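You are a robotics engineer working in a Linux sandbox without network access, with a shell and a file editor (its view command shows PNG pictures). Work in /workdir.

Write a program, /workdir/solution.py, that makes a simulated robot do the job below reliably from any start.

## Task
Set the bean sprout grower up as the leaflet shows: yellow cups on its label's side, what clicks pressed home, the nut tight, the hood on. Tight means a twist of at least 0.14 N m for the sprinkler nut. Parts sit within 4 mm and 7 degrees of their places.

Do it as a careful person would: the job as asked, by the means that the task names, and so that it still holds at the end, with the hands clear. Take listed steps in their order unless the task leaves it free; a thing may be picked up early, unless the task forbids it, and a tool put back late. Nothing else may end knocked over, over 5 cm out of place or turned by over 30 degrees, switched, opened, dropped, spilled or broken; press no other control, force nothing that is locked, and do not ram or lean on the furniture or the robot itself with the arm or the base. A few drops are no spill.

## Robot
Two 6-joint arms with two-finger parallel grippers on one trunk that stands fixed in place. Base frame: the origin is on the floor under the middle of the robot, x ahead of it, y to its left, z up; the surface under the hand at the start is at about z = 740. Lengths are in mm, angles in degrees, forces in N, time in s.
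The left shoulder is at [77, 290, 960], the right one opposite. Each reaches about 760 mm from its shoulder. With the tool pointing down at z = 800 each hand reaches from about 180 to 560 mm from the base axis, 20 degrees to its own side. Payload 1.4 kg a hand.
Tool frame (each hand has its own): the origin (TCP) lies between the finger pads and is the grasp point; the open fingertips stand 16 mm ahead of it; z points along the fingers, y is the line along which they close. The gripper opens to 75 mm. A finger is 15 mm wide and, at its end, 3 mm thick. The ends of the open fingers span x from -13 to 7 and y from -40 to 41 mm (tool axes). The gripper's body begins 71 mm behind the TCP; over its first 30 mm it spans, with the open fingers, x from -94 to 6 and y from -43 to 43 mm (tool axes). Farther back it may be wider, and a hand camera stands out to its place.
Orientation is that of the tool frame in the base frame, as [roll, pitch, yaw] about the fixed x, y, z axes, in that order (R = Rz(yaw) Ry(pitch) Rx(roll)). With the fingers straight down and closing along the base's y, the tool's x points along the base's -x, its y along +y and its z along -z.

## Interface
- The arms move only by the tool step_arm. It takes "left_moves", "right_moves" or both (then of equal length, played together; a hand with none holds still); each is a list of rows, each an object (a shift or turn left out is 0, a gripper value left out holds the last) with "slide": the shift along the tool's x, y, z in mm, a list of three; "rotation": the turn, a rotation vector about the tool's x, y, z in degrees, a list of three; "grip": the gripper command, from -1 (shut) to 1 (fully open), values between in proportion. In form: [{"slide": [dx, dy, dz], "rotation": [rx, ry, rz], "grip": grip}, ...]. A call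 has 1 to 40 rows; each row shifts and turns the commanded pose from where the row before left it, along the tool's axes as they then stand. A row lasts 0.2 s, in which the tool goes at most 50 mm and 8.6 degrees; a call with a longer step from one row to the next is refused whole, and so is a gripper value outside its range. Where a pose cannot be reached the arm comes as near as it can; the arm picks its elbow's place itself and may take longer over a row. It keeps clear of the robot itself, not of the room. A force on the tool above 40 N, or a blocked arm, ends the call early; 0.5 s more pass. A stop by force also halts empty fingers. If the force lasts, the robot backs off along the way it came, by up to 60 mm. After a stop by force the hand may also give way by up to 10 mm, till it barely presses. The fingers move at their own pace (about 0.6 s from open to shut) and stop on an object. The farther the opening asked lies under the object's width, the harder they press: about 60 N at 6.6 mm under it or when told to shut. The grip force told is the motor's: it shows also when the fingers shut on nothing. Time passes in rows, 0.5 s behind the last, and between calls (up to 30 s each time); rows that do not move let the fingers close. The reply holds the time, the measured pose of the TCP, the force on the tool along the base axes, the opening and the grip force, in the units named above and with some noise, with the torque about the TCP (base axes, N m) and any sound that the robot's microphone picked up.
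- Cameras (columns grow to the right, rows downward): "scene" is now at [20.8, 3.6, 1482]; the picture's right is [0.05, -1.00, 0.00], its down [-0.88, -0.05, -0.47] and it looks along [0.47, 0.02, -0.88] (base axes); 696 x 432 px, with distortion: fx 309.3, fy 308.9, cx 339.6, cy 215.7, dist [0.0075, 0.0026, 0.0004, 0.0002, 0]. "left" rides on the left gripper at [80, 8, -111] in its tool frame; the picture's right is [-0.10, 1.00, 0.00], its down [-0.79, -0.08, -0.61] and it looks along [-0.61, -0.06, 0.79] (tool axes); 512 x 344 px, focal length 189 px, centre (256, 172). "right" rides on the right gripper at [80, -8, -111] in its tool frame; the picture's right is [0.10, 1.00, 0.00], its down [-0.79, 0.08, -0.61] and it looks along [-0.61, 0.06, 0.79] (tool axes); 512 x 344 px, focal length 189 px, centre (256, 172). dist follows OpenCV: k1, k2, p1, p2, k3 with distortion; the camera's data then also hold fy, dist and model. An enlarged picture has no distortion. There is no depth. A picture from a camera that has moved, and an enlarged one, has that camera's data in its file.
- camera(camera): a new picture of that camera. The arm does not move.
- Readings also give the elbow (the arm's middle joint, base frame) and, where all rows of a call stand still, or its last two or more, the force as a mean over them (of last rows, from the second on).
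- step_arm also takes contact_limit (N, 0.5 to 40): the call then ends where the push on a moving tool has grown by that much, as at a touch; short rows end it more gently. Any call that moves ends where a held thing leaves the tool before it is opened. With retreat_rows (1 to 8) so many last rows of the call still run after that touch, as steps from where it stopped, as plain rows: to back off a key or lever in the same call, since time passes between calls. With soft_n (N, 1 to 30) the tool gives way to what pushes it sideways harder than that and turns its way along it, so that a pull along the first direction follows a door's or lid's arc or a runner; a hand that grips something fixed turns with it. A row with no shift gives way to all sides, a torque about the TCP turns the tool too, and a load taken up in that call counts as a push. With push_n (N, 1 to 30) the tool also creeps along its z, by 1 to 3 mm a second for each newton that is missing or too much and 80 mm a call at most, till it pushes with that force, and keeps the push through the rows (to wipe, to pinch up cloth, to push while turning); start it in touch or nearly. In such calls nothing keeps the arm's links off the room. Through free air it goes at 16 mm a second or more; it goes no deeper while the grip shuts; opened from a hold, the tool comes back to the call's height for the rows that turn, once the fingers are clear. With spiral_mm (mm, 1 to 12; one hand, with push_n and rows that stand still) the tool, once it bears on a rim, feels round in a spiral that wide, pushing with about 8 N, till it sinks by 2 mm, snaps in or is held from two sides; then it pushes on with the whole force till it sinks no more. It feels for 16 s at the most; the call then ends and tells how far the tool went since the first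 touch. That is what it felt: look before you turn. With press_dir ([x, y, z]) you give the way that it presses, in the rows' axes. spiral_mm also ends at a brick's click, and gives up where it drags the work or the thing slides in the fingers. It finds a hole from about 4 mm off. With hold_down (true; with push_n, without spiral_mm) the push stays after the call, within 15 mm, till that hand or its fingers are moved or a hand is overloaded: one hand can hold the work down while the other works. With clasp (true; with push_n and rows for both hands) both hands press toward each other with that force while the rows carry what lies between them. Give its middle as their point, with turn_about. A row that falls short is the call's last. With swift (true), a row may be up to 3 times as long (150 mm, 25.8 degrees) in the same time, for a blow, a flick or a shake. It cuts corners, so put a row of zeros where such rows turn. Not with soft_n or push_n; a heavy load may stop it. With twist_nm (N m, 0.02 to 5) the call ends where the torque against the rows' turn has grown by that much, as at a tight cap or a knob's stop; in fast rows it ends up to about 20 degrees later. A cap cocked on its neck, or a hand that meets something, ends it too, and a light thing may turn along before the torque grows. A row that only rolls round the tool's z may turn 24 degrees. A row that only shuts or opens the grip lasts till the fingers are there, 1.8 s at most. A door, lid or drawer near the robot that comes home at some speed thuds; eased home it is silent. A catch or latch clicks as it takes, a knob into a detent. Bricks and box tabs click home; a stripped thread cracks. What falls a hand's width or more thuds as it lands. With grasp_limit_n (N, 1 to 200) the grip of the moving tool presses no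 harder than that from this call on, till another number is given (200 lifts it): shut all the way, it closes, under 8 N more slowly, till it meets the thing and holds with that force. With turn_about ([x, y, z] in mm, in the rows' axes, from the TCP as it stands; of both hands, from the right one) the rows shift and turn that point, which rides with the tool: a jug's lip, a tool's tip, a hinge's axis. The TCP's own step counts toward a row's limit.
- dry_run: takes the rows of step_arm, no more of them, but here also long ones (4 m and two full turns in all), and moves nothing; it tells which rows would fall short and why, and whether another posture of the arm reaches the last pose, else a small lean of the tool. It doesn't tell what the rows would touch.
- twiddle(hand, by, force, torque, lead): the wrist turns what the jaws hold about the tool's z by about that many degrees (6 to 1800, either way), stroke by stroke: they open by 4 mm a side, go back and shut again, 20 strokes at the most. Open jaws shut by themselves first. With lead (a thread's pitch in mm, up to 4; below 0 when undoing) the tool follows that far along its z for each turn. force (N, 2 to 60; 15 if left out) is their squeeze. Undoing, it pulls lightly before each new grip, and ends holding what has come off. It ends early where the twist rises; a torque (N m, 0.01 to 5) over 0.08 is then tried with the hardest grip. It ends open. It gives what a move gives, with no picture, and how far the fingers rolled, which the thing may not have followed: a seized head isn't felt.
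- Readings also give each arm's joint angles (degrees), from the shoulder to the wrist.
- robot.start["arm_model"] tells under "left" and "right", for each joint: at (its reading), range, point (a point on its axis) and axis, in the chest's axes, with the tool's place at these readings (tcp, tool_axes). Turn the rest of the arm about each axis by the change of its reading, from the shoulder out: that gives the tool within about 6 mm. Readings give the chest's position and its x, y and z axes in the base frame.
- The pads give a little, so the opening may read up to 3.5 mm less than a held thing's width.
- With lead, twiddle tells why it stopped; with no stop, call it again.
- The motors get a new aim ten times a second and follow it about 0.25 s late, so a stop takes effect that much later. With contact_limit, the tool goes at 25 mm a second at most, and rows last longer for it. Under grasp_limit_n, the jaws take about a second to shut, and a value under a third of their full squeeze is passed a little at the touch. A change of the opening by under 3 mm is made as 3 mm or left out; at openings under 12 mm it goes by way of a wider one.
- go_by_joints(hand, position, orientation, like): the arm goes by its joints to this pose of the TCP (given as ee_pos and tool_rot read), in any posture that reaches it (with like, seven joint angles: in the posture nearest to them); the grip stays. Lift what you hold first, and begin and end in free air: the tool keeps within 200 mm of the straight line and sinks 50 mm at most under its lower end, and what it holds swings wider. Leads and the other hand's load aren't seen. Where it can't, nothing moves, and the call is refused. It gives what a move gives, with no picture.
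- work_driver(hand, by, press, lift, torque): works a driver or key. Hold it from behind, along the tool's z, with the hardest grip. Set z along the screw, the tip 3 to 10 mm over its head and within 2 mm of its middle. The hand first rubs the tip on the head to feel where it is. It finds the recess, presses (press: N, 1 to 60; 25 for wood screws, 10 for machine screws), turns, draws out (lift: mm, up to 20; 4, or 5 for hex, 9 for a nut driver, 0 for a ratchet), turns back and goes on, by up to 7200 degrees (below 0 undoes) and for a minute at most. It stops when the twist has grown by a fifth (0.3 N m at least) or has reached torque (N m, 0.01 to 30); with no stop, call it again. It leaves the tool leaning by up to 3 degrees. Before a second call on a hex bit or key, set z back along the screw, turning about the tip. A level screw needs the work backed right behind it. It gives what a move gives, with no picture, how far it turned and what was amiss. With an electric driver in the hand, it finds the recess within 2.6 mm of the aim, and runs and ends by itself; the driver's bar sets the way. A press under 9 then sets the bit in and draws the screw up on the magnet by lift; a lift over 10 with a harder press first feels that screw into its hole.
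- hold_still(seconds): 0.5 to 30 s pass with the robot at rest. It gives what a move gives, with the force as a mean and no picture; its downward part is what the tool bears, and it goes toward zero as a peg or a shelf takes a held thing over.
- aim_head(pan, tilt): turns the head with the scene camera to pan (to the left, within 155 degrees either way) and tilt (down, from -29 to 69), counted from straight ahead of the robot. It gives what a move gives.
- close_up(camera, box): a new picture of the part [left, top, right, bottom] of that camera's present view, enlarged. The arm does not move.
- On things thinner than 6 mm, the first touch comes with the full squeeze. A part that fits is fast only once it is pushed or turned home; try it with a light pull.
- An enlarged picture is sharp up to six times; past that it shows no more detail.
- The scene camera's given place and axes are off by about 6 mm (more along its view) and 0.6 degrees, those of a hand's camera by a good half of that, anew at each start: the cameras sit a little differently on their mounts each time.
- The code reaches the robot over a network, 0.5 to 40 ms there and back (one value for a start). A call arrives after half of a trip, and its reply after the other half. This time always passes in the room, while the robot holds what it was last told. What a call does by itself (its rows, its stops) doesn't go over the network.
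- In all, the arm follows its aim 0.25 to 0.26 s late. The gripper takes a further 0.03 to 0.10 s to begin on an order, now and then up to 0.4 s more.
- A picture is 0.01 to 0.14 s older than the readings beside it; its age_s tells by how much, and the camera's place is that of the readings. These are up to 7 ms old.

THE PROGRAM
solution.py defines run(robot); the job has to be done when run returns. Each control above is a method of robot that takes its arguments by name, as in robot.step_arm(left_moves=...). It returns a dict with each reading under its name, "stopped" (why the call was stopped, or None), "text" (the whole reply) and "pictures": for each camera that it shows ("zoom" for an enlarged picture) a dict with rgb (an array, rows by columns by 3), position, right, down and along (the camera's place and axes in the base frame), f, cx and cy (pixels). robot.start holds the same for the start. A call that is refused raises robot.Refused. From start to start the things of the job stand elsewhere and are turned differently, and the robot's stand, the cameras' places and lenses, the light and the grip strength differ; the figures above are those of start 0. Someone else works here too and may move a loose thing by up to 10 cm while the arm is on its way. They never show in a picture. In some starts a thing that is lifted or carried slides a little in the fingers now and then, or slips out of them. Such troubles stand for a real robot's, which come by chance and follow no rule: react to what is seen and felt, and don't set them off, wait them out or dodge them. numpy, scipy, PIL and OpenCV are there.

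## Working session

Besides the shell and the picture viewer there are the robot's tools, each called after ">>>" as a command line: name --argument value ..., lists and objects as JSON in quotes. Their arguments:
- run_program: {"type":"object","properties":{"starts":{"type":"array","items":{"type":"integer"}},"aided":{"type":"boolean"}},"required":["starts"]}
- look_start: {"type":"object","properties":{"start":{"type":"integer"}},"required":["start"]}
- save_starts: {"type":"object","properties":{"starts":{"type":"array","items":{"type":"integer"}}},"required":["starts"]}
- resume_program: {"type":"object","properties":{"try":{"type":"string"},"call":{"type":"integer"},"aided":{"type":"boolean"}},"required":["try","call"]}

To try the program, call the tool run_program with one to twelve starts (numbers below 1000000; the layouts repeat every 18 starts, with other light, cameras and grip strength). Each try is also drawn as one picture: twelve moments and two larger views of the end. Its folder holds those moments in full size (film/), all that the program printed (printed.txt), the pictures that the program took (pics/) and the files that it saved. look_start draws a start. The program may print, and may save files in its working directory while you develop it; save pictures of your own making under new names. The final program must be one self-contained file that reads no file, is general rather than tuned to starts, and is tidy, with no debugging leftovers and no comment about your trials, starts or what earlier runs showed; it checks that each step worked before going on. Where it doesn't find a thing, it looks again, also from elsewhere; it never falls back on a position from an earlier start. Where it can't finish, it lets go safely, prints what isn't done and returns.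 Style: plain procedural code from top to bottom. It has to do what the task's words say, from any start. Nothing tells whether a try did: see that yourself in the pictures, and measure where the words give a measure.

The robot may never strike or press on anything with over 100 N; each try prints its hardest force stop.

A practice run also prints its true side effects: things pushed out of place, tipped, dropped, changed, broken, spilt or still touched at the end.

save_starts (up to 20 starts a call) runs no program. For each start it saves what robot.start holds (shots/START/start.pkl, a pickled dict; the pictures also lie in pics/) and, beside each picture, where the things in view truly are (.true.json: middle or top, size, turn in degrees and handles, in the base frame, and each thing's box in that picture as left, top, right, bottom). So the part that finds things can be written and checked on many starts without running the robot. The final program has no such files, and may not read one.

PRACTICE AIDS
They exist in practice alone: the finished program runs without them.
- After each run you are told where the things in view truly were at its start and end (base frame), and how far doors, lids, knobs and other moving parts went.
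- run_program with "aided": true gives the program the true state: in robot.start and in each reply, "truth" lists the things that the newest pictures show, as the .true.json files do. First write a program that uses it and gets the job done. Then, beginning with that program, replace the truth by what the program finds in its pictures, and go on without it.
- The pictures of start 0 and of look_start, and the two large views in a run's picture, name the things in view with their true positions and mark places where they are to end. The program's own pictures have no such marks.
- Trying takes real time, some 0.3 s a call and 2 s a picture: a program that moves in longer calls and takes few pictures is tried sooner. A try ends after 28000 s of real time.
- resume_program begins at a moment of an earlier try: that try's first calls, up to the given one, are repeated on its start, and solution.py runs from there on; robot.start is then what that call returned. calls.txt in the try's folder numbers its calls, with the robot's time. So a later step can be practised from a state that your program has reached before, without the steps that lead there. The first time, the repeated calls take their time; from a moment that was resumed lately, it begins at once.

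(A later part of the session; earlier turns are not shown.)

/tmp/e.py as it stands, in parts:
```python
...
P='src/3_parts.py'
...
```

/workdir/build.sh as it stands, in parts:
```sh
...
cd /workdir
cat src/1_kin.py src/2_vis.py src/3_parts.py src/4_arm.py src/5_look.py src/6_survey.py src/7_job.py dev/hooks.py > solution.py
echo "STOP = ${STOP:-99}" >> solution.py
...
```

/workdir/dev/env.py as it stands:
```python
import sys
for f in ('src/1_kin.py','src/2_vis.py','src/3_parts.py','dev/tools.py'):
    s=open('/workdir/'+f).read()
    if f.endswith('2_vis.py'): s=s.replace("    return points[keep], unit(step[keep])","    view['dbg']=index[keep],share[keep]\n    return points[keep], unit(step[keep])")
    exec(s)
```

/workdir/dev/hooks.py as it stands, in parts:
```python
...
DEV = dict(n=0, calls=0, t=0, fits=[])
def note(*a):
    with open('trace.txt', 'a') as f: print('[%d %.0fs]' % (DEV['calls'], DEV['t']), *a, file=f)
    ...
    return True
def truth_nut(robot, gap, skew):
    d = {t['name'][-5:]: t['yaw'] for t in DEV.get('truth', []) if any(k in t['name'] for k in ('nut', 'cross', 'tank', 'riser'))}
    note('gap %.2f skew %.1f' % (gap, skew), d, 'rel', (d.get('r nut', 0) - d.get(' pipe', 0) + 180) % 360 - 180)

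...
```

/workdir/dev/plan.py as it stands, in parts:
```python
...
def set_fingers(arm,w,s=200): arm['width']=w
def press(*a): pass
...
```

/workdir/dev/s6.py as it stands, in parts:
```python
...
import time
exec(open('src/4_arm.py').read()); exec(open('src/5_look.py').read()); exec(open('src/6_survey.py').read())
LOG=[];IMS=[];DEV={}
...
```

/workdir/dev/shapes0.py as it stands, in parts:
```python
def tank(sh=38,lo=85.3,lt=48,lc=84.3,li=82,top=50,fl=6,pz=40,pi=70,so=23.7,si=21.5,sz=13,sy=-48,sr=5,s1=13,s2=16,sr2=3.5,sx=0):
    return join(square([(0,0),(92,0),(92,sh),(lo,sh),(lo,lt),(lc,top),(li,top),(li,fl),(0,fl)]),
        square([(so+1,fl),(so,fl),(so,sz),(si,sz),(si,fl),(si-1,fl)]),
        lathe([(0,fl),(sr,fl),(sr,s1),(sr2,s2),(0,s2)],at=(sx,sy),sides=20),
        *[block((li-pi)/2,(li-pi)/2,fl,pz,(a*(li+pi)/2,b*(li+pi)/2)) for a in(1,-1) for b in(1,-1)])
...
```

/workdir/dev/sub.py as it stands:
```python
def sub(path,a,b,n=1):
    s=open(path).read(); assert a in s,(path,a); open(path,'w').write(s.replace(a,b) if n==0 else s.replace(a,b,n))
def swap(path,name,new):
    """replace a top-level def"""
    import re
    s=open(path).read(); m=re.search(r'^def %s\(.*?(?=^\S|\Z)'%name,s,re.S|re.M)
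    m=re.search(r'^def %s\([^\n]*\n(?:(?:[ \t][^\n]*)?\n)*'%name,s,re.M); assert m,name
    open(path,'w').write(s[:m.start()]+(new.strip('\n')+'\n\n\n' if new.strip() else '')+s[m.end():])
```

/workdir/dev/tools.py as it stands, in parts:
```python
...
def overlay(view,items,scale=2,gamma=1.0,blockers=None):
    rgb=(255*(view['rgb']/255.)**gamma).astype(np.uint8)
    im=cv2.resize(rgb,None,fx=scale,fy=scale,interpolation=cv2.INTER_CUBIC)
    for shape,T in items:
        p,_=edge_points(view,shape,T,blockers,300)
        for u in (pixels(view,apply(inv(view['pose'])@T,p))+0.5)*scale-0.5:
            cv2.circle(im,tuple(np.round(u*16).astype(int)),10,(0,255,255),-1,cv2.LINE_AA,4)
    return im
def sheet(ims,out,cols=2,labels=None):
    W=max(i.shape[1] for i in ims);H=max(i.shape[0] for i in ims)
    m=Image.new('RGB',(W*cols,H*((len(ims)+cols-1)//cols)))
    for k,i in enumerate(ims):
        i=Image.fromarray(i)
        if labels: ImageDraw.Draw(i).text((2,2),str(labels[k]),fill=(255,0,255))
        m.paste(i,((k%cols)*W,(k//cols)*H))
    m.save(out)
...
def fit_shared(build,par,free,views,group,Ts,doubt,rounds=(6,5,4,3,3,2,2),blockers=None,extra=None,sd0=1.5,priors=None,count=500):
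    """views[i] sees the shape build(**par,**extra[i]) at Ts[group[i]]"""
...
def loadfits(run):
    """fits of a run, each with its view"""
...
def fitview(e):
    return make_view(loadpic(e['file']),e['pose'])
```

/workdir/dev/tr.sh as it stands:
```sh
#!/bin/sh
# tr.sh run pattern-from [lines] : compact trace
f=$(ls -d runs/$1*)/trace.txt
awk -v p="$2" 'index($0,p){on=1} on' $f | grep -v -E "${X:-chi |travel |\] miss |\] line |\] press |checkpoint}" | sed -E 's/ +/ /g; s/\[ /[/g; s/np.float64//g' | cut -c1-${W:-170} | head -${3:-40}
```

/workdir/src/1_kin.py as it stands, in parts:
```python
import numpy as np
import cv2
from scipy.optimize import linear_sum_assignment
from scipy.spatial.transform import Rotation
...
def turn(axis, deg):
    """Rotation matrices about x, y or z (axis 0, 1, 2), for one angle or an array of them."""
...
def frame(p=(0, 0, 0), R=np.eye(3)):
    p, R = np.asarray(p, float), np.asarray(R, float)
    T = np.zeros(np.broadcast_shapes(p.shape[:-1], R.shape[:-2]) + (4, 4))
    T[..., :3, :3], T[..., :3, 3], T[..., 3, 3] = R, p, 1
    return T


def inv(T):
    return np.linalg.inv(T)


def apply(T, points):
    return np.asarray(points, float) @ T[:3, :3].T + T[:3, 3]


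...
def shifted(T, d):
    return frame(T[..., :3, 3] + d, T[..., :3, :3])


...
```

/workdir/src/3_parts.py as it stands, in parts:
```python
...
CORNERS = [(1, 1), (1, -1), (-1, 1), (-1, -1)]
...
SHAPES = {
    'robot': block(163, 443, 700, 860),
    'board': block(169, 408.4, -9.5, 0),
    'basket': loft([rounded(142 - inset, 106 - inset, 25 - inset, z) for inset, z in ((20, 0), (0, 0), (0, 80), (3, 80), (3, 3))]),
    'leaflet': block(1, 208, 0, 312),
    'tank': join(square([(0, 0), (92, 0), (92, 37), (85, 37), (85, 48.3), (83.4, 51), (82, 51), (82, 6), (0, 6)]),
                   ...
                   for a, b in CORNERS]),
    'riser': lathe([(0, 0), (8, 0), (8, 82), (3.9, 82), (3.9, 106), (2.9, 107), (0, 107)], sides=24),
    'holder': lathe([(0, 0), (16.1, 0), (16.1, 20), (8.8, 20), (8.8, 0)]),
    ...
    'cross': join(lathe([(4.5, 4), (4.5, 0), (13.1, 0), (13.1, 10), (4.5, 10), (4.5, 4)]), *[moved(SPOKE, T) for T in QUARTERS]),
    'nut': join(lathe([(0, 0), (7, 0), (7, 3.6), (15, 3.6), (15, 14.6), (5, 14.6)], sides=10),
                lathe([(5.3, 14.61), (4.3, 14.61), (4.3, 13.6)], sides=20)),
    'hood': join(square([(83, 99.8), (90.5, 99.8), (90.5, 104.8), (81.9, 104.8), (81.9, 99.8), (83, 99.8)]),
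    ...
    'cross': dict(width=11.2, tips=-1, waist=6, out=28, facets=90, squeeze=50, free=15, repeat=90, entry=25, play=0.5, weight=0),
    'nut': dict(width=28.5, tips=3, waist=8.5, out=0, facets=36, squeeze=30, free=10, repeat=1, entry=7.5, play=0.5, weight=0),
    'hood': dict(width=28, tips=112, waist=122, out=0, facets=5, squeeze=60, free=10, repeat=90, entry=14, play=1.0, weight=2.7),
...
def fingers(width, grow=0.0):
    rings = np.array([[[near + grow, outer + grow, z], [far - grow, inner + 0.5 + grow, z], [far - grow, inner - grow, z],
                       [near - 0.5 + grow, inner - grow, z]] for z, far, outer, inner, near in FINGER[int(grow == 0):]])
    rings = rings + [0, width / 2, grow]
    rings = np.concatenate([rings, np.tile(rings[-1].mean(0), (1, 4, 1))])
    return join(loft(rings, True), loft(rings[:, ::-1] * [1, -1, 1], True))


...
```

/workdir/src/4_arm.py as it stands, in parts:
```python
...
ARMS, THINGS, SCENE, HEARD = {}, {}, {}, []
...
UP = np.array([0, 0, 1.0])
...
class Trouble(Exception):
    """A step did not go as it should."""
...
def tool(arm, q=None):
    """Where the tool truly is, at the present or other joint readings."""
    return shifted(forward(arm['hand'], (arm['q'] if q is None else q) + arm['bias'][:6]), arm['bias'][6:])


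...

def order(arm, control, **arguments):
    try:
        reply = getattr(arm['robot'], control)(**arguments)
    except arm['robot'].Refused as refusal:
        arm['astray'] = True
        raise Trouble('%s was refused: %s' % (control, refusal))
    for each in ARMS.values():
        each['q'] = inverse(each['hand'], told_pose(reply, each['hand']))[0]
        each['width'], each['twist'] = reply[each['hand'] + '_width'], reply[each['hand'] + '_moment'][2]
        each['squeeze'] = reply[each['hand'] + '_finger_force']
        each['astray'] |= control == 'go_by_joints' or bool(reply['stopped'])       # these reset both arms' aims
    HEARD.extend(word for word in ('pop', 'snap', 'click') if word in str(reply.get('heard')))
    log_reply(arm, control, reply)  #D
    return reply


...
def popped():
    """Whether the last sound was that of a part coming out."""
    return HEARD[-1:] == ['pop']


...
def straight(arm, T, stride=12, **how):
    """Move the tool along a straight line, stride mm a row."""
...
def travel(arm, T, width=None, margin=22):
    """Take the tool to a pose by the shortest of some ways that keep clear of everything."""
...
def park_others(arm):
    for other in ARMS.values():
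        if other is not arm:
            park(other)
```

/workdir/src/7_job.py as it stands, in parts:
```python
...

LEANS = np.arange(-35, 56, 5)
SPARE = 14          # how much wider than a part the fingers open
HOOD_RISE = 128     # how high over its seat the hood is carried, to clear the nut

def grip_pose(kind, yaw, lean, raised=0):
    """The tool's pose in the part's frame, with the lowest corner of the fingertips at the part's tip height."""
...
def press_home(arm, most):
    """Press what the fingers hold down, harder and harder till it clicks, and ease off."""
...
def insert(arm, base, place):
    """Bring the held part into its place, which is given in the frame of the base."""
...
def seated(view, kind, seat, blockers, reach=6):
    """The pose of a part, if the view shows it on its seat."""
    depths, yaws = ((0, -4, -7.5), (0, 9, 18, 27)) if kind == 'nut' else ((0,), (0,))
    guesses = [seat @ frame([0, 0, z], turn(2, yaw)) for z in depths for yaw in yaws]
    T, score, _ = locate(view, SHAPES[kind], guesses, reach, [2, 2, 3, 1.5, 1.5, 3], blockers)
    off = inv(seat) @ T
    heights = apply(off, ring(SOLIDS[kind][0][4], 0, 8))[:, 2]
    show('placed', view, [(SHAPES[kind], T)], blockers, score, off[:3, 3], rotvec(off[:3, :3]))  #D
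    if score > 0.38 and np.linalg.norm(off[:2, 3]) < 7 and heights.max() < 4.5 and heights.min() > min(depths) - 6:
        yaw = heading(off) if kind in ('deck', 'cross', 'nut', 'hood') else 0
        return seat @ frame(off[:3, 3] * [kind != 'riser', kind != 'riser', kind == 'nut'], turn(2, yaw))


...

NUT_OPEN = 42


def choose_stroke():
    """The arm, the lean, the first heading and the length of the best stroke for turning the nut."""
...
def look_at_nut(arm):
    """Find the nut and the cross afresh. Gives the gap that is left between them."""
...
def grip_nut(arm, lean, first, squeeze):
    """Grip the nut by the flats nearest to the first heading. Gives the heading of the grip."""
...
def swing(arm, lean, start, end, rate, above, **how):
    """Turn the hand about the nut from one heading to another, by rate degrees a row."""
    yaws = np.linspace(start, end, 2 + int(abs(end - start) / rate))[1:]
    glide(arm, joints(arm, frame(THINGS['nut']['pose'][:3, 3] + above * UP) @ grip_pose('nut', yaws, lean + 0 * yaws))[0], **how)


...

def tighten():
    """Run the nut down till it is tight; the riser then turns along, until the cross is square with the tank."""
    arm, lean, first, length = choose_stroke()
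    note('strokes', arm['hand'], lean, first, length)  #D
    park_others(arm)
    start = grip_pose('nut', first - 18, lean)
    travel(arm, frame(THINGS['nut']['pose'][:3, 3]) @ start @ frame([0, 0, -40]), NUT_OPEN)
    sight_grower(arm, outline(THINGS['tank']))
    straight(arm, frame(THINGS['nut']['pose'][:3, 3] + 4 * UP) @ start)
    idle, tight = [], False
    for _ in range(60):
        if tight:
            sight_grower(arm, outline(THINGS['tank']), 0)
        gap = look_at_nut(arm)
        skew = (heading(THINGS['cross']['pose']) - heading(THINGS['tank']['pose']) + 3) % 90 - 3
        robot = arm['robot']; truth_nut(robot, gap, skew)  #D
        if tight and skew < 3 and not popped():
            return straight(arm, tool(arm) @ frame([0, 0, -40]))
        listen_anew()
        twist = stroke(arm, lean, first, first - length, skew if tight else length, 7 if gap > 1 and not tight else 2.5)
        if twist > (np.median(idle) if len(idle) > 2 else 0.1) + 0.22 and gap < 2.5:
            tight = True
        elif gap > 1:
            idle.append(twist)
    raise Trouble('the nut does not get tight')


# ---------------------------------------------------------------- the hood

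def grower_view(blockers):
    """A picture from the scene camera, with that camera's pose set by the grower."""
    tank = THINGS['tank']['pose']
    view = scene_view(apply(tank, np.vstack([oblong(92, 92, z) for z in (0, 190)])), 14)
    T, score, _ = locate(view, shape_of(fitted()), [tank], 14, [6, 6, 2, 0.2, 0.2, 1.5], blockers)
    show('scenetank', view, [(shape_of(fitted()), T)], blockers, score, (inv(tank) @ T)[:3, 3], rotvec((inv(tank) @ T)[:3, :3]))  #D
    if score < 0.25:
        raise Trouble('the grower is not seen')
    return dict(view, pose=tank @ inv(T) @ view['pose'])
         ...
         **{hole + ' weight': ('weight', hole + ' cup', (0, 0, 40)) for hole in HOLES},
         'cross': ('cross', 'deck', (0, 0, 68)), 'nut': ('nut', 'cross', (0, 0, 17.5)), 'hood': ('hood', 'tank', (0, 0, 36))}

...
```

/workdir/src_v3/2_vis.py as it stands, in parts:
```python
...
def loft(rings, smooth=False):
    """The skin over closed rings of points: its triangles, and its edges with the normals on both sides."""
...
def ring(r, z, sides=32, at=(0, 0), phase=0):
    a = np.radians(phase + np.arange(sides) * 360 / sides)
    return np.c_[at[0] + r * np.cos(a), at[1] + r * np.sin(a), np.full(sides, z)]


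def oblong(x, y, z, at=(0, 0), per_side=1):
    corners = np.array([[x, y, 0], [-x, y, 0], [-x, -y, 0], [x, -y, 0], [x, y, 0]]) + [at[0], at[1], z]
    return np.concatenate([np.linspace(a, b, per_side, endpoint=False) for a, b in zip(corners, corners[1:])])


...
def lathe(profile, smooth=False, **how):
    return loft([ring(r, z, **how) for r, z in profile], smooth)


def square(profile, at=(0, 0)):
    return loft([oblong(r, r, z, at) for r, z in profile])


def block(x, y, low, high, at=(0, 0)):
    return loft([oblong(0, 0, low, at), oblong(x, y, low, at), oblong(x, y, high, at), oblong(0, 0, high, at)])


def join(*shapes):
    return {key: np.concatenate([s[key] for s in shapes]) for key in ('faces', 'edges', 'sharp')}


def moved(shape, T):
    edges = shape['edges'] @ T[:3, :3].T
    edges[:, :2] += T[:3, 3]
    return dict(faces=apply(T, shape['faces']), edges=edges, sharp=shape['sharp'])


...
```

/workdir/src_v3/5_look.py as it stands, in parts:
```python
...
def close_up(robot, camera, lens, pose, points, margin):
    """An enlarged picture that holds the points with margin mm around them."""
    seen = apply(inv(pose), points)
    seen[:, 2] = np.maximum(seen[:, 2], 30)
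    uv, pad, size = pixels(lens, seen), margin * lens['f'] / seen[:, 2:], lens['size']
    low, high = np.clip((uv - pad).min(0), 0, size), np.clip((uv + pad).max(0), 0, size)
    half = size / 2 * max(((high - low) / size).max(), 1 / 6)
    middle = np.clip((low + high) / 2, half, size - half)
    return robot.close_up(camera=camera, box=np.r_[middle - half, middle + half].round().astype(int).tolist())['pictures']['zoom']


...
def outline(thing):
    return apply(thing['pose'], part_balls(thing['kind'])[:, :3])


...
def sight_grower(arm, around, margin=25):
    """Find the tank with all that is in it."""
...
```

View /tmp/m.png

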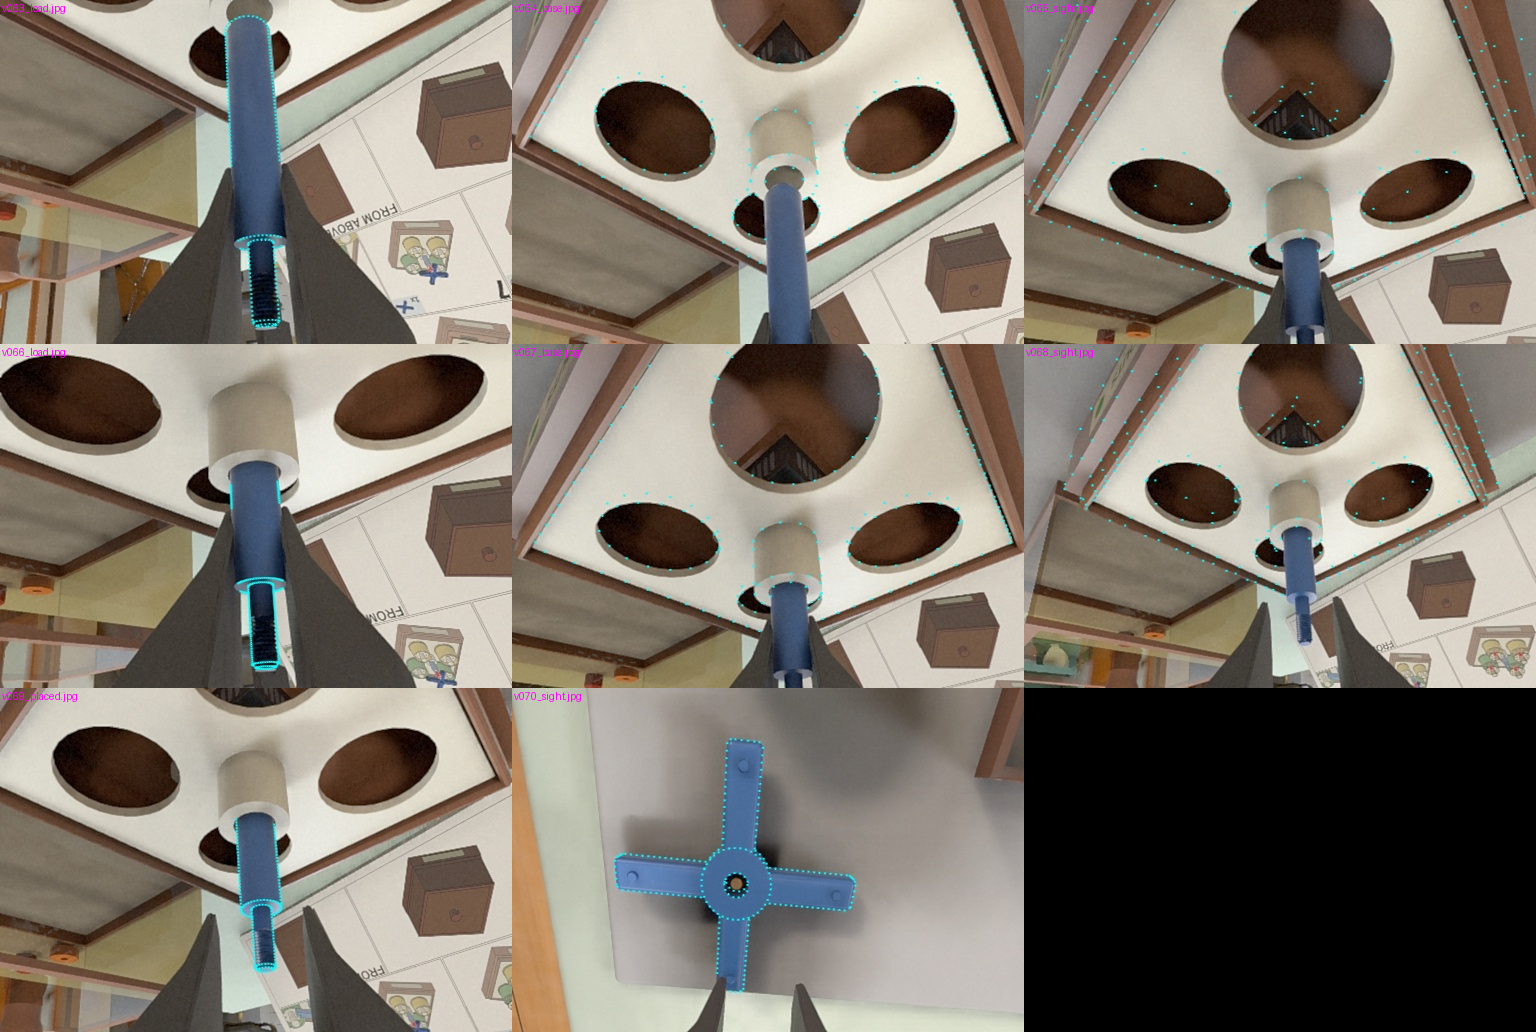

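```bash
cd /workdir; cat > dev/r2.py <<'E'
exec(open('dev/env.py').read())
def hf(a): return apply(a['tool'], join(fingers(a['width'], 0.8), block(50, 52, -101, -58, (-42, 0)))['faces'])
def build(r,rs,h1,h2,boss,bh,hole):
    deck=join(square([(78, 0), (79.5, 0), (79.5, 4.5), (78, 4.5)]),
                 lathe([(16, 4.5), (boss, 4.5), (boss, bh), (8.5, bh), (8.5, 0)]),
                 *[loft([oblong(39.75, 39.75, 0, (39.75 * a, 39.75 * b), 8), ring(hole, 0, 32, (40 * a, 40 * b), 45),
                         ring(hole, 4.5, 32, (40 * a, 40 * b), 45), oblong(39.75, 39.75, 4.5, (39.75 * a, 39.75 * b), 8)])
                   for a, b in CORNERS])
    return join(deck,moved(lathe([(0, 0), (r, 0), (r, h1), (rs, h1), (rs, h2-1), (rs-1, h2), (0, h2)], sides=24),frame([0,0,-14])))
for tag in ('placed','load'):
  V=[];B=[];P=[]
  for run in sorted(glob.glob('runs/041_*')):
    F=loadfits(run)
    for n,e in F.items():
        if e['tag']=='placed' and 'riser' in e['things'] and 'deck' in e['things'] and e['things']['deck'][2] and not e['things']['riser'][2] and np.linalg.norm(e['things']['riser'][1][:2,3]-e['things']['deck'][1][:2,3])<12:
            if tag=='load': e=[F[k] for k in range(n-6,n) if F[k]['tag']=='load'][-1]
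            V.append(fitview(e)); P.append(e['things']['deck'][1]); B.append(np.concatenate([hf(a) for a in e['arms'].values()]+[apply(e['things']['tank'][1],SHAPES['tank']['faces'])]))
  par=dict(r=8,rs=3.9,h1=82,h2=107,boss=15,bh=30,hole=26.1)
  par,Ts=fit_shared(build,par,list(par),V,range(len(V)),[T.copy() for T in P],[2,2,2,1,1,1],blockers=B,count=900)
sheet([overlay(v,[(build(**par),T)],1,0.7,b) for v,T,b in zip(V,Ts,B)][:6],'/tmp/m.png',3)
E
python3 dev/r2.py
```

```text
r=8.03(0.08) rs=3.63(0.08) h1=82.03(0.14) h2=106.70(0.20) boss=14.97(0.06) bh=29.71(0.10) hole=25.99(0.03) score 0.74 min 0.66
r=7.99(0.06) rs=3.73(0.04) h1=81.91(0.07) h2=106.75(0.08) boss=14.92(0.03) bh=29.69(0.05) hole=26.02(0.02) score 0.71 min 0.66
```

```bash
cd /workdir; cat > dev/r3.py <<'E'
exec(open('dev/env.py').read())
def hf(a): return apply(a['tool'], join(fingers(a['width'], 0.8), block(50, 52, -101, -58, (-42, 0)))['faces'])
def build(r,rc,h0,h1,ro,ri,z,dx,yaw):
    nut=join(lathe([(0, 0), (rc, 0), (rc, h0), (r, h0), (r, h1), (5, h1)], sides=10), lathe([(ro, h1+.01), (ri, h1+.01), (ri, h1-1)], sides=20))
    return join(SHAPES['cross'],moved(nut,frame([0,0,z],turn(2,yaw))))
def heading(T): return np.degrees(np.arctan2(T[1, 0], T[0, 0]))
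for which in (0,-1):
  V=[];B=[];P=[];X=[]
  for run in sorted(glob.glob('runs/04[01]_*')):
    F=loadfits(run)
    ns=[n for n,e in F.items() if e['tag']=='nut' and n+1 in F and F[n+1]['tag']=='cross' and e['things'].get('nut',[0,0,0])[2] and e['score']>0.5 and F[n+1]['score']>0.5]
    if len(ns)<(1 if which==0 else 15): continue
    n=ns[which]; e=F[n]; C=F[n+1]['T']; D=inv(C)@e['T']
    print(run,n,D[:3,3],'%.2f %.2f'%(e['score'],F[n+1]['score']))
    V.append(fitview(e)); P.append(C); B.append(np.concatenate([hf(a) for a in e['arms'].values()])); X.append(dict(yaw=heading(D)))
  par=dict(r=15,rc=7,h0=3.6,h1=14.6,ro=5.3,ri=4.3,z=17.5 if which==0 else 10,dx=0)
  par,Ts=fit_shared(build,par,['r','rc','h0','h1','ro','ri'],V,range(len(V)),[T.copy() for T in P],[2,2,2,1,1,1],blockers=B,count=700,extra=X)
  sheet([overlay(v,[(build(**par,**x),T)],1,0.7,b) for v,T,b,x in zip(V,Ts,B,X)][:6],'/tmp/m%d.png'%which,3)
E
python3 dev/r3.py; grep -h SEEN runs/041_*/trace.txt | grep "nut z0" | cut -c1-140 | head -30
```

```text
runs/040_start20 287 [-0.31  0.58 17.71] 0.82 0.60
runs/040_start22 199 [-0.17 -0.02 18.87] 0.85 0.63
runs/040_start24 253 [-0.18  0.03 15.9 ] 0.67 0.53
runs/040_start26 208 [ 0.03 -0.14 18.53] 0.76 0.64
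runs/040_start28 228 [ 0.02 -0.25 18.6 ] 0.73 0.55
runs/040_start31 210 [-0.57 -0.2  18.51] 0.85 0.70
runs/040_start32 220 [ 0.15 -0.64 18.76] 0.79 0.67
runs/040_start34 267 [-0.29  0.04 18.72] 0.81 0.64
runs/040_start35 253 [-0.04 -0.09 18.72] 0.75 0.56
runs/041_start37 116 [ 0.92  0.36 18.54] 0.87 0.53
runs/041_start39 114 [ 1.    0.33 18.14] 0.81 0.65
runs/041_start41 108 [-0.4  -0.94 18.52] 0.83 0.56
runs/041_start42 98 [ 0.7  -0.49 18.  ] 0.66 0.56
runs/041_start43 102 [-0.01  0.14 18.23] 0.87 0.66
runs/041_start44 98 [ 0.91  0.41 18.31] 0.89 0.68
runs/041_start46 144 [-0.26  0.01 17.87] 0.77 0.53
runs/041_start47 98 [ 0.04  0.24 18.36] 0.75 0.62
runs/041_start48 96 [ 1.17 -0.44 18.75] 0.71 0.56
runs/041_start51 99 [-0.4  -0.02 17.84] 0.82 0.53
runs/041_start53 124 [ 0.01 -0.13 17.64] 0.87 0.59
r=15.05(0.02) rc=8.68(0.09) h0=4.28(0.04) h1=15.43(0.04) ro=5.30(1.50) ri=4.26(0.04) score 0.64 min 0.52
runs/040_start22 238 [-0.    0.09 10.13] 0.84 0.74
runs/040_start24 307 [ 0.4  -0.75 10.27] 0.69 0.59
runs/040_start28 298 [-0.33 -0.93 17.2 ] 0.79 0.52
runs/040_start31 251 [-0.    0.09  9.49] 0.81 0.54
runs/040_start32 260 [ 0.02 -0.04  9.93] 0.81 0.59
runs/040_start35 301 [ 0.8   0.03 10.26] 0.77 0.66
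r=15.14(0.03) rc=6.46(0.25) h0=3.59(0.06) h1=14.76(0.05) ro=5.30(1.50) ri=4.29(0.06) score 0.62 min 0.40
[295 462s] SEEN nut z0 along -0.37 across 0.38 up 1.53 tilt [ 0.09  0.27 -1.5 ]
[248 402s] SEEN nut z0 along -0.80 across 0.65 up 1.31 tilt [-0.11 -0.    0.34]
[235 382s] SEEN nut z0 along -0.44 across 0.48 up 1.70 tilt [ 0.02 -0.27 -0.49]
[227 401s] SEEN nut z0 along -1.49 across -0.70 up 1.28 tilt [ 0.04 -0.07 -0.55]
[234 358s] SEEN nut z0 along -1.43 across 0.42 up 1.06 tilt [-0.03 -0.06  0.51]
[195 286s] SEEN nut z0 along -0.40 across 0.68 up 1.42 tilt [0.   0.33 0.43]
[367 622s] SEEN nut z0 along -2.10 across -0.63 up 1.40 tilt [-0.16  0.15  1.36]
[216 336s] SEEN nut z0 along -1.08 across -0.20 up 1.28 tilt [ 0.05 -0.02 -2.89]
[222 356s] SEEN nut z0 along -0.62 across -0.21 up 1.80 tilt [-0.27  0.43  0.53]
[241 393s] SEEN nut z0 along -1.36 across -0.78 up 1.38 tilt [ 0.02  0.   -0.64]
[333 529s] SEEN nut z0 along -2.14 across -0.39 up 1.36 tilt [-0.01 -0.08 -1.45]
```

View /tmp/m0.png

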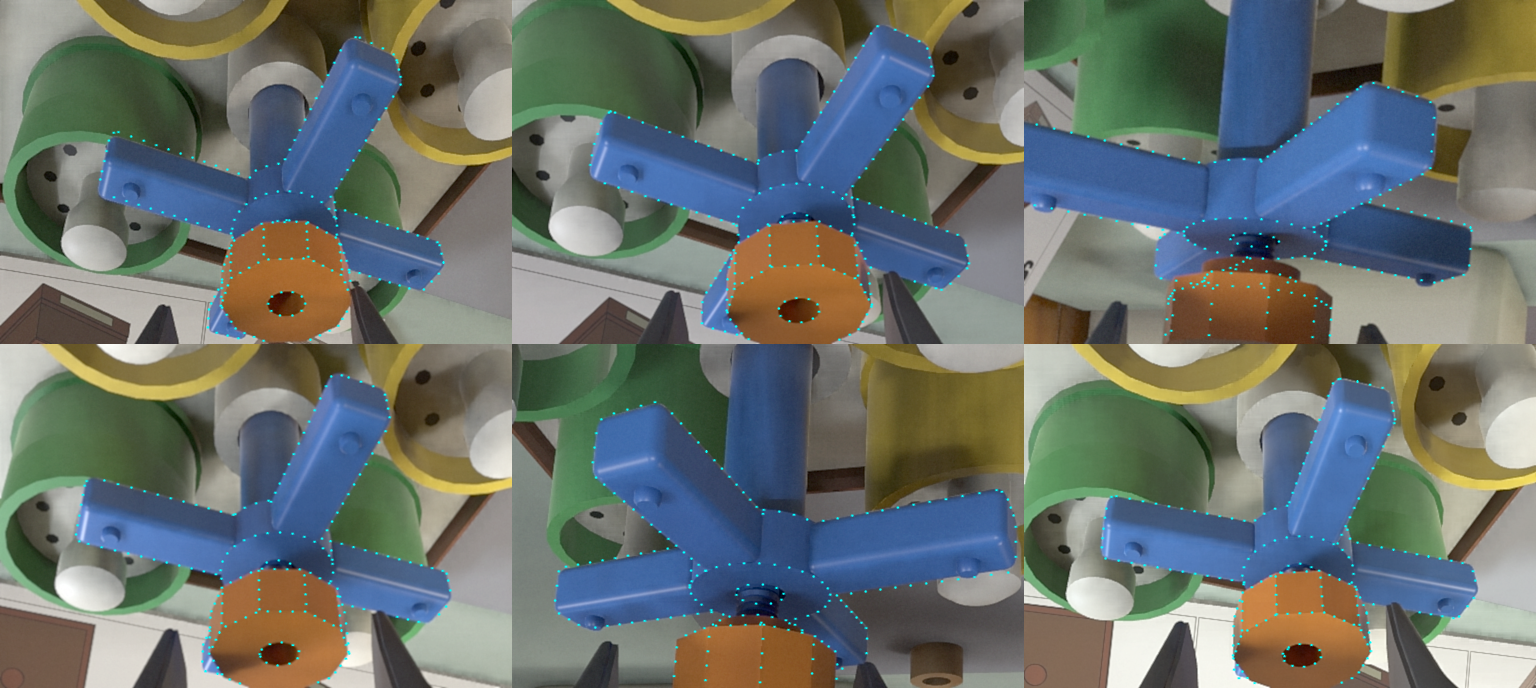

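```bash
cd /workdir; cp -r src src_v4; cat > /tmp/e.py <<'E'
import sys; sys.path.insert(0,'dev')
from sub import *
P='src/3_parts.py'; J='src/7_job.py'; A='src/4_arm.py'
sub(P,"(3.9, 82), (3.9, 106), (2.9, 107), (0, 107)]","(3.7, 82), (3.7, 105.8), (2.7, 106.8), (0, 106.8)]")
sub(P,"""lathe([(0, 0), (7, 0), (7, 3.6), (15, 3.6), (15, 14.6), (5, 14.6)], sides=10),
                lathe([(5.3, 14.61), (4.3, 14.61), (4.3, 13.6)], sides=20)),""","""lathe([(0, 3.8), (15.1, 3.8), (15.1, 14.8), (5, 14.8)], sides=10), lathe([(0, 0), (8.8, 0), (8.8, 3.8)], sides=20),
                lathe([(5.3, 14.81), (4.3, 14.81), (4.3, 13.8)], sides=20)),""")
sub(P,"repeat=1, entry=7.5","repeat=1, entry=7")
sub(J,"(0, 0, 17.5))","(0, 0, 18))")
sub(J,"((0, -4, -7.5), ","((0, -4, -8), ")
sub(A,"import numpy","import numpy") if False else None
sub('src/1_kin.py',"import numpy as np\nimport cv2\n","import re\n\nimport cv2\nimport numpy as np\n")
sub(A,"    HEARD.extend(word for word in ('pop', 'snap', 'click') if word in str(reply.get('heard')))\n","    listen(reply)\n")
sub(A,"def order(arm, control","def listen(reply):\n    HEARD.extend(re.findall('pop|snap|click', str(reply.get('heard'))))\n    return reply\n\n\ndef order(arm, control")
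sub('src/5_look.py',"    return robot.close_up(camera=camera, box=np.r_[middle - half, middle + half].round().astype(int).tolist())['pictures']['zoom']",
 "    box = np.r_[middle - half, middle + half].round().astype(int).tolist()\n    return listen(robot.close_up(camera=camera, box=box))['pictures']['zoom']")
sub(J,"NUT_OPEN = 42\n","NUT_OPEN, PITCH = 42, 1.25\n")
swap(J,'reseat','''
def reseat(arm, lean, first):
    """Press the riser, which has come out of the pump, home by the nut. Where it does not click, lift it a little first."""
    for lift in (0, 4, 0, 6, 0):
        look_at_nut(arm)
        if not popped():
            return
        grip_nut(arm, lean, first, 15)
        if lift:
            straight(arm, shifted(tool(arm), lift * UP), 3, free=False)
        else:
            press_home(arm, 25)
        set_fingers(arm, NUT_OPEN)
    if popped():
        raise Trouble('the riser has come out of the pump')
''')
swap(J,'stroke','''
def stroke(arm, lean, first, last, most, squeeze):
    """Turn the nut on, with a light push that keeps it in the thread. Gives how far, and the twist at the end."""
    yaw = grip_nut(arm, lean, first, squeeze)
    end = yaw if popped() else max(last, yaw - most)
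    swing(arm, lean, yaw, end, 7 if squeeze == LIGHT else 2.5, 1.2, rest=0, free=False, push=2)
    twist = arm['twist']
    note('stroke %.0f by %.0f squeeze %.1f twist %.2f w %.1f' % (yaw, yaw - end, squeeze, twist, arm['width']), DEV['reply'][arm['hand'] + '_wrist_force'], 'off', (tool(arm) @ inv(grip_pose('nut', end, lean)))[:3, 3] - THINGS['nut']['pose'][:3, 3] - 1.2 * UP)  #D
    press(arm, 0)
    set_fingers(arm, NUT_OPEN)
    swing(arm, lean, end, first - 18, 7, 3)
    return yaw - end, twist
''')
swap(J,'tighten','''
def tighten():
    """Run the nut down till it is tight; the riser then turns along, until the cross is square with the tank.

    A firm grip can lever the riser out of the pump, so it is kept for the last strokes."""
    arm, lean, first, length = choose_stroke()
    note('strokes', arm['hand'], lean, first, length)  #D
    park_others(arm)
    start = grip_pose('nut', first - 18, lean)
    travel(arm, frame(THINGS['nut']['pose'][:3, 3]) @ start @ frame([0, 0, -40]), NUT_OPEN)
    sight_grower(arm, outline(THINGS['tank']))
    straight(arm, frame(THINGS['nut']['pose'][:3, 3] + 4 * UP) @ start)
    idle, squeeze, tight, thread, run = [], LIGHT, False, None, 0
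    for _ in range(70):
        if popped():
            reseat(arm, lean, first)
        if squeeze > LIGHT:
            sight_grower(arm, outline(THINGS['tank']), 0)
        gap = look_at_nut(arm)
        thread = gap if thread is None else (2 * thread + gap) / 3
        skew = (heading(THINGS['cross']['pose']) - heading(THINGS['tank']['pose']) + 3.5) % 90 - 3.5
        truth_nut(thread, gap, skew)  #D
        if tight and skew < 3.5 and not popped():
            return straight(arm, tool(arm) @ frame([0, 0, -40]))
        if squeeze == LIGHT and (thread < 0.25 or run > 11):
            squeeze = 18
        most = skew if tight else skew + 90 * (skew < 25) if thread < 0.25 else length
        turned, twist = stroke(arm, lean, first, first - length, most, squeeze)
        thread, run = thread - PITCH * turned / 360, run + PITCH * turned / 360
        if squeeze == LIGHT:
            idle += [twist] * int(gap > 1)
        elif twist > (np.median(idle) if len(idle) > 2 else 0.1) + 0.2 and gap < 2:
            tight = True
        elif not tight:
            squeeze = min(squeeze + 4, 40)
    raise Trouble('the nut does not get tight')
''')
sub(J,"LEANS = np.arange(-35, 56, 5)\n","LEANS = np.arange(-35, 56, 5)\nLIGHT = 6           # N: a squeeze that gives way before the riser does\n")
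sub('dev/hooks.py',"def truth_nut(robot, gap, skew):","def truth_nut(thread, gap, skew):")
sub('dev/hooks.py',"note('gap %.2f skew %.1f' % (gap, skew)","note('thread %.2f gap %.2f skew %.1f' % (thread, gap, skew)")
E
python3 /tmp/e.py; time python3 dev/plan.py v 16 17 2>&1 | grep -v -E "grip .* (cup|cap|deck|riser|cross|nut|hood) " | cut -c1-400
```

```text
     grip left pump lean 55 yaw 125 305 cost 430 265 121
16 pump cost 430; stroke left lean 35 len 123 q3min 46
     grip left pump lean 55 yaw 35 305 cost 372 207 121
17 stroke left lean 35 len 123 q3min 46
real	1m19.980s
user	1m15.279s
sys	0m4.077s
```

```bash
cd /workdir; X="chi |travel |\] miss |\] line |\] press |checkpoint" W=190 dev/tr.sh 041_start52 "===== pump" 70;
```

```text
[0 0s] ===== pump
[10 12s] v001 board 0.71 [463.1 52.63 743.72] [0.18 0.2 0.24]
[10 12s] v002 basket 0.66
[10 12s] v003 leaflet 0.78
[11 12s] v004 tank 0.66 [525.81 52.11 748.48] 0.20488553563584064
[12 12s] v005 hood 0.82 [527.35 -169.8 748.89] tilt 0 depth 0.4 raw 0.82 sup 0.75 col 0.82
[13 12s] v006 deck 0.65 [525.35 276.85 748.99] tilt 0 depth -0.2 raw 0.65 sup 0.64 col 0.86
[16 12s] v007 cup 0.76 [390.91 347.35 749.25] tilt 0 depth -9.3 raw 0.76 sup 0.71 col 0.96
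[17 12s] v008 cup 0.79 [352.59 -198.61 748.79] tilt 0 depth -7.6 raw 0.79 sup 0.75 col 0.96
[18 12s] v009 cup 0.79 [372.16 -106.37 748.72] tilt 0 depth -7.1 raw 0.79 sup 0.75 col 0.99
[19 12s] v010 cup 0.83 [422.52 452.32 749.04] tilt 0 depth -9.3 raw 0.83 sup 0.78 col 1.00
[20 12s] v011 cross 0.84 [356.25 -306.86 749.18] tilt 0 depth 3.4 raw 0.84 sup 0.82 col 0.99
[21 12s] v012 riser 0.81 [494.43 413.52 748.98] tilt 0 depth -3.3 raw 0.81 sup 0.79 col 0.84
[22 12s] v013 weight 0.71 [391.29 61.74 750.32] tilt 0 depth -5.8 raw 0.71 sup 0.61 col 0.76
[23 12s] v014 weight 0.67 [351.81 -24.43 749.75] tilt 0 depth -4.0 raw 0.67 sup 0.65 col 0.71
[24 12s] v015 weight 0.67 [324.94 148.36 750.16] tilt 0 depth -5.3 raw 0.67 sup 0.61 col 0.81
[25 12s] v016 weight 0.04 [228.29 474.94 763.1 ] tilt 95 depth -7.0 raw 0.25 sup 0.14 col 0.05
[26 12s] v017 weight 0.73 [293.08 230.5 749.59] tilt 24 depth -7.8 raw 0.73 sup 0.66 col 0.77
[27 12s] v018 pump 0.73 [739.78 308.78 740.04] tilt 0 depth -3.5 raw 0.73 sup 0.72 col 0.95
[28 12s] v019 nut 0.21 [250.9 636.81 753.41] tilt 86 depth 9.7 raw 0.21 sup 0.14 col 0.34
[29 12s] v020 nut 0.79 [522.4 -343.4 748.72] tilt 0 depth 2.0 raw 0.79 sup 0.68 col 0.76
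[30 12s] v021 cap 0.88 [569.21 -320.02 748.74] tilt 0 depth -3.9 raw 0.88 sup 0.85 col 0.99
[31 12s] v022 mount 0.90 [-1.84 0.73 10.64]
[34 60s] v023 sight 0.66 [-0.99 7.68 -3.57] [1.63 2.33 3.67] [18.75 18.19 13.51 2.44 2.72 3.68]
[35 60s] v024 sight 0.68 [0.08 0.29 1.04] [0.7 0.59 0.22] [3. 2.81 2.75 0.65 0.6 0.82]
[35 60s] bias [-0.33 -0.56 0.23 -2.18 -1.08 -3.13 -9.99 5.69 -2.28]
[37 66s] v025 mount 0.93 [-3.36 2.9 4.25]
[40 74s] v026 sight 0.70 [11.98 0.86 8.45] [-0.84 -2.65 -0.35] [18.76 18.85 15.44 2.64 2.73 3.54]
[41 74s] v027 sight 0.68 [0.26 0.04 -0.17] [0.03 -0.1 -0.1 ] [2.9 2.82 2.91 0.56 0.56 0.81]
[41 74s] bias [-0.44 0.41 0.37 0.91 2.28 -0.3 1.02 -1.75 -0.24]
[41 74s] stock missing [] tank [526, 52, 774] 0; hood [527, -170, 813] 0; deck [525, 277, 764] 0; green cup [391, 347, 777] 0; green cup' [353, -199, 776] 0; yellow cup [372, -106, 776] 0; y
[41 74s] grip left pump lean 55 yaw 305 305 cost 427 262 121
[41 74s] plan left pump cost 427 lean 55 [739.78 308.78 740.04]
[45 87s] v028 sight 0.65 [3.19 -9.77 -2.37] [0.67 0.65 1.12] [4.02 5.54 3.63 1.1 1.2 2.07]
[45 87s] ===== pump
[45 87s] plan left pump cost inf lean 35 [743.65 307.43 739.37]
[45 87s] move left pump inf None None
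[45 87s] move right pump inf None None
[45 87s] TROUBLE no hand can take the pump
[45 87s] ===== pump
[53 95s] v029 pump 0.76 [739.69 308.69 740.14] tilt 0 depth -4.0 raw 0.76 sup 0.74 col 0.93
[53 95s] stock missing [] tank [526, 52, 774] 0; hood [527, -170, 813] 0; deck [525, 277, 764] 0; green cup [391, 347, 777] 0; green cup' [353, -199, 776] 0; yellow cup [372, -106, 776] 0; y
[53 95s] grip left pump lean 55 yaw 310 310 cost 590 427 120
[53 95s] plan left pump cost 590 lean 55 [739.69 308.69 740.14]
[56 102s] v030 sight 0.63 [2.56 -3.04 -0.67] [0.54 0.05 1.2 ] [4.12 4.44 3.64 1.11 1.17 2.08]
[58 105s] v031 near 0.55 [1.09 -0.83 0.54] [1.64 0.77 -8.23]
[63 111s] width 24.8
[65 112s] v032 load 0.52 [-0.08 -0.52 -1.33] [-0.11 -0.03 -0.17] [0.17 0.1 0.34 0.56 0.21 0.34] 24.8 51.1
[66 112s] v033 load 0.56 [-1.45 -0.17 1.14] [-0.11 -0.54 0.11] [0.21 0.12 0.42 0.43 0.32 0.29] 24.8 51.1
[68 119s] v034 load 0.51 [-0.07 0.36 -0.07] [0.88 -0.1 0.19] [0.18 0.11 0.35 0.3 0.25 0.2 ] 24.8 51.1
[69 119s] v035 load 0.56 [0.14 -0.02 -0.26] [0.49 -0.45 0.18] [0.24 0.13 0.48 0.38 0.29 0.29] 24.8 51.1
[70 119s] v036 sight 0.65 [-0.62 -0.44 -0.96] [-0.35 0.39 0.17] [3.56 2.95 2.93 0.53 0.66 0.8 ]
[72 122s] v037 sight 0.60 [0.18 -1.43 -0.35] [0.03 -0.03 0.21] [2.57 2.28 2.76 0.44 0.54 0.71]
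[73 122s] v038 load 0.67 [-0.25 -3.65 -0.82] [-1.58 1.71 2.08] [5.33 0.41 7.76 7.63 0.23 5.53] 24.8 50.9
[73 122s] v039 base 0.56 [0.08 0.04 -0.07] [0.08 -0.03 0.04] [0.13 0.14 0.12 0.08 0.06 0.07]
[77 129s] lowered [-1.9 0.18 2.87] [2.38 -1.54 -0.27] F [-2.6, 1.4, 3.4] w 24.8
[79 132s] pushed [-1.11 0.46 3.23] [2.29 -1.73 -0.19] F [-2.0, 1.6, 1.3] w 24.8
[80 149s] LAG [-20.42 46.14 114.84 -40.16 -24.44 -11.38] [-22.01 43.9 106.04 -19.88 -20.86 -13.1 ] ['t: 149.4', 'the left tool went since the first touch: [-3.1, 1.7, -1.0]'] [-4.3, -6.0, 10
[80 149s] REPLY step_arm None ['the left tool went since the first touch=[-3.1, 1.7, -1.0]']
[81 150s] felt [0.92 -1.08 3.68] [-4.49 -9.93 -0.77] F [-1.3, 0.7, 3.0] w 24.8
[83 152s] v040 sight 0.66 [0.03 -0.13 0.97] [-0.37 0.08 0.09] [2.53 2.2 2.73 0.41 0.53 0.69]
[84 152s] v041 load 0.00 [0. 0. 0.] [-0. 0. -0.] [1. 0.5 1. 0.7 1.96 1.48] 24.8 51.0
[85 152s] v042 load 0.00 [-0. 0. 0.] [-0. 0. 0.] [3.71 1.96 3.71 2.7 6.25 5.14] 24.8 51.0
[85 152s] TROUBLE the pump is not seen in the fingers
[85 152s] ===== pump
[99 176s] v043 pump 0.71 [741.2 309.65 740.01] tilt 0 depth -2.5 raw 0.71 sup 0.67 col 0.91
[99 176s] stock missing [] tank [526, 52, 775] 0; hood [527, -170, 813] 0; deck [525, 277, 764] 0; green cup [391, 347, 777] 0; green cup' [353, -199, 776] 0; yellow cup [372, -106, 776] 0; 
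[99 176s] plan left pump cost inf lean 35 [741.2 309.65 740.01]
[99 176s] move left pump inf None None
[99 176s] move right pump inf None None
```

```bash
cd /workdir; for r in runs/040_* runs/041_*; do s=${r##*start}; printf "%s L%d: " ${r#runs/} $((s%18)); grep -h "\] plan " $r/trace.txt | awk '{n=$5; i=6; if($6!="cost"){n=$6;i=7}; printf "%s %s/%s, ", n, $(i+1), $(i+3)}'; echo; done | cut -c1-330
```

```text
040_start20 L2: 
040_start21 L3: 
040_start22 L4: 
040_start24 L6: 
040_start26 L8: 
040_start28 L10: 
040_start30 L12: 
040_start31 L13: 
040_start32 L14: 
040_start33 L15: 
040_start34 L16: 
040_start35 L17: 
041_start37 L1: pump 214/30, deck 112/25, riser 50/20, riser 56/20, riser 57/20, cross 203/20, nut 129/20, 
041_start39 L3: pump 211/20, deck 111/25, riser 50/20, cross 211/20, nut 112/35, 
041_start41 L5: pump 211/25, deck 110/25, riser 53/30, cross 204/5, nut 213/15, 
041_start42 L6: pump 251/40, deck 126/40, deck 133/40, riser 71/45, cross 527/50, nut 150/45, 
041_start43 L7: pump 212/25, deck 111/25, riser 53/30, cross 193/5, nut 144/40, 
041_start44 L8: pump 210/25, deck 112/25, riser 50/20, cross 214/20, nut 124/20, 
041_start46 L10: pump 215/30, deck 113/30, deck 108/30, riser 57/35, cross 217/25, nut 133/35, 
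041_start47 L11: pump 213/30, deck 112/30, riser 57/35, cross 69/40, nut 137/35, 
041_start48 L12: pump 230/40, deck 112/25, riser 53/30, cross 201/20, nut 137/20, 
041_start51 L15: pump 221/35, deck 118/35, riser 63/35, cross 198/15, nut 189/30, 
041_start52 L16: pump 427/55, pump inf/35, pump 590/55, pump inf/35, pump inf/35, pump inf/35, pump inf/35, pump inf/35, pump inf/35, pump inf/35, pump inf/35, pump inf/35, 
041_start53 L17: pump 403/55, pump inf/35, pump 210/25, deck 111/25, riser 53/30, cross 278/30, nut 237/40, nut 140/40, 
```

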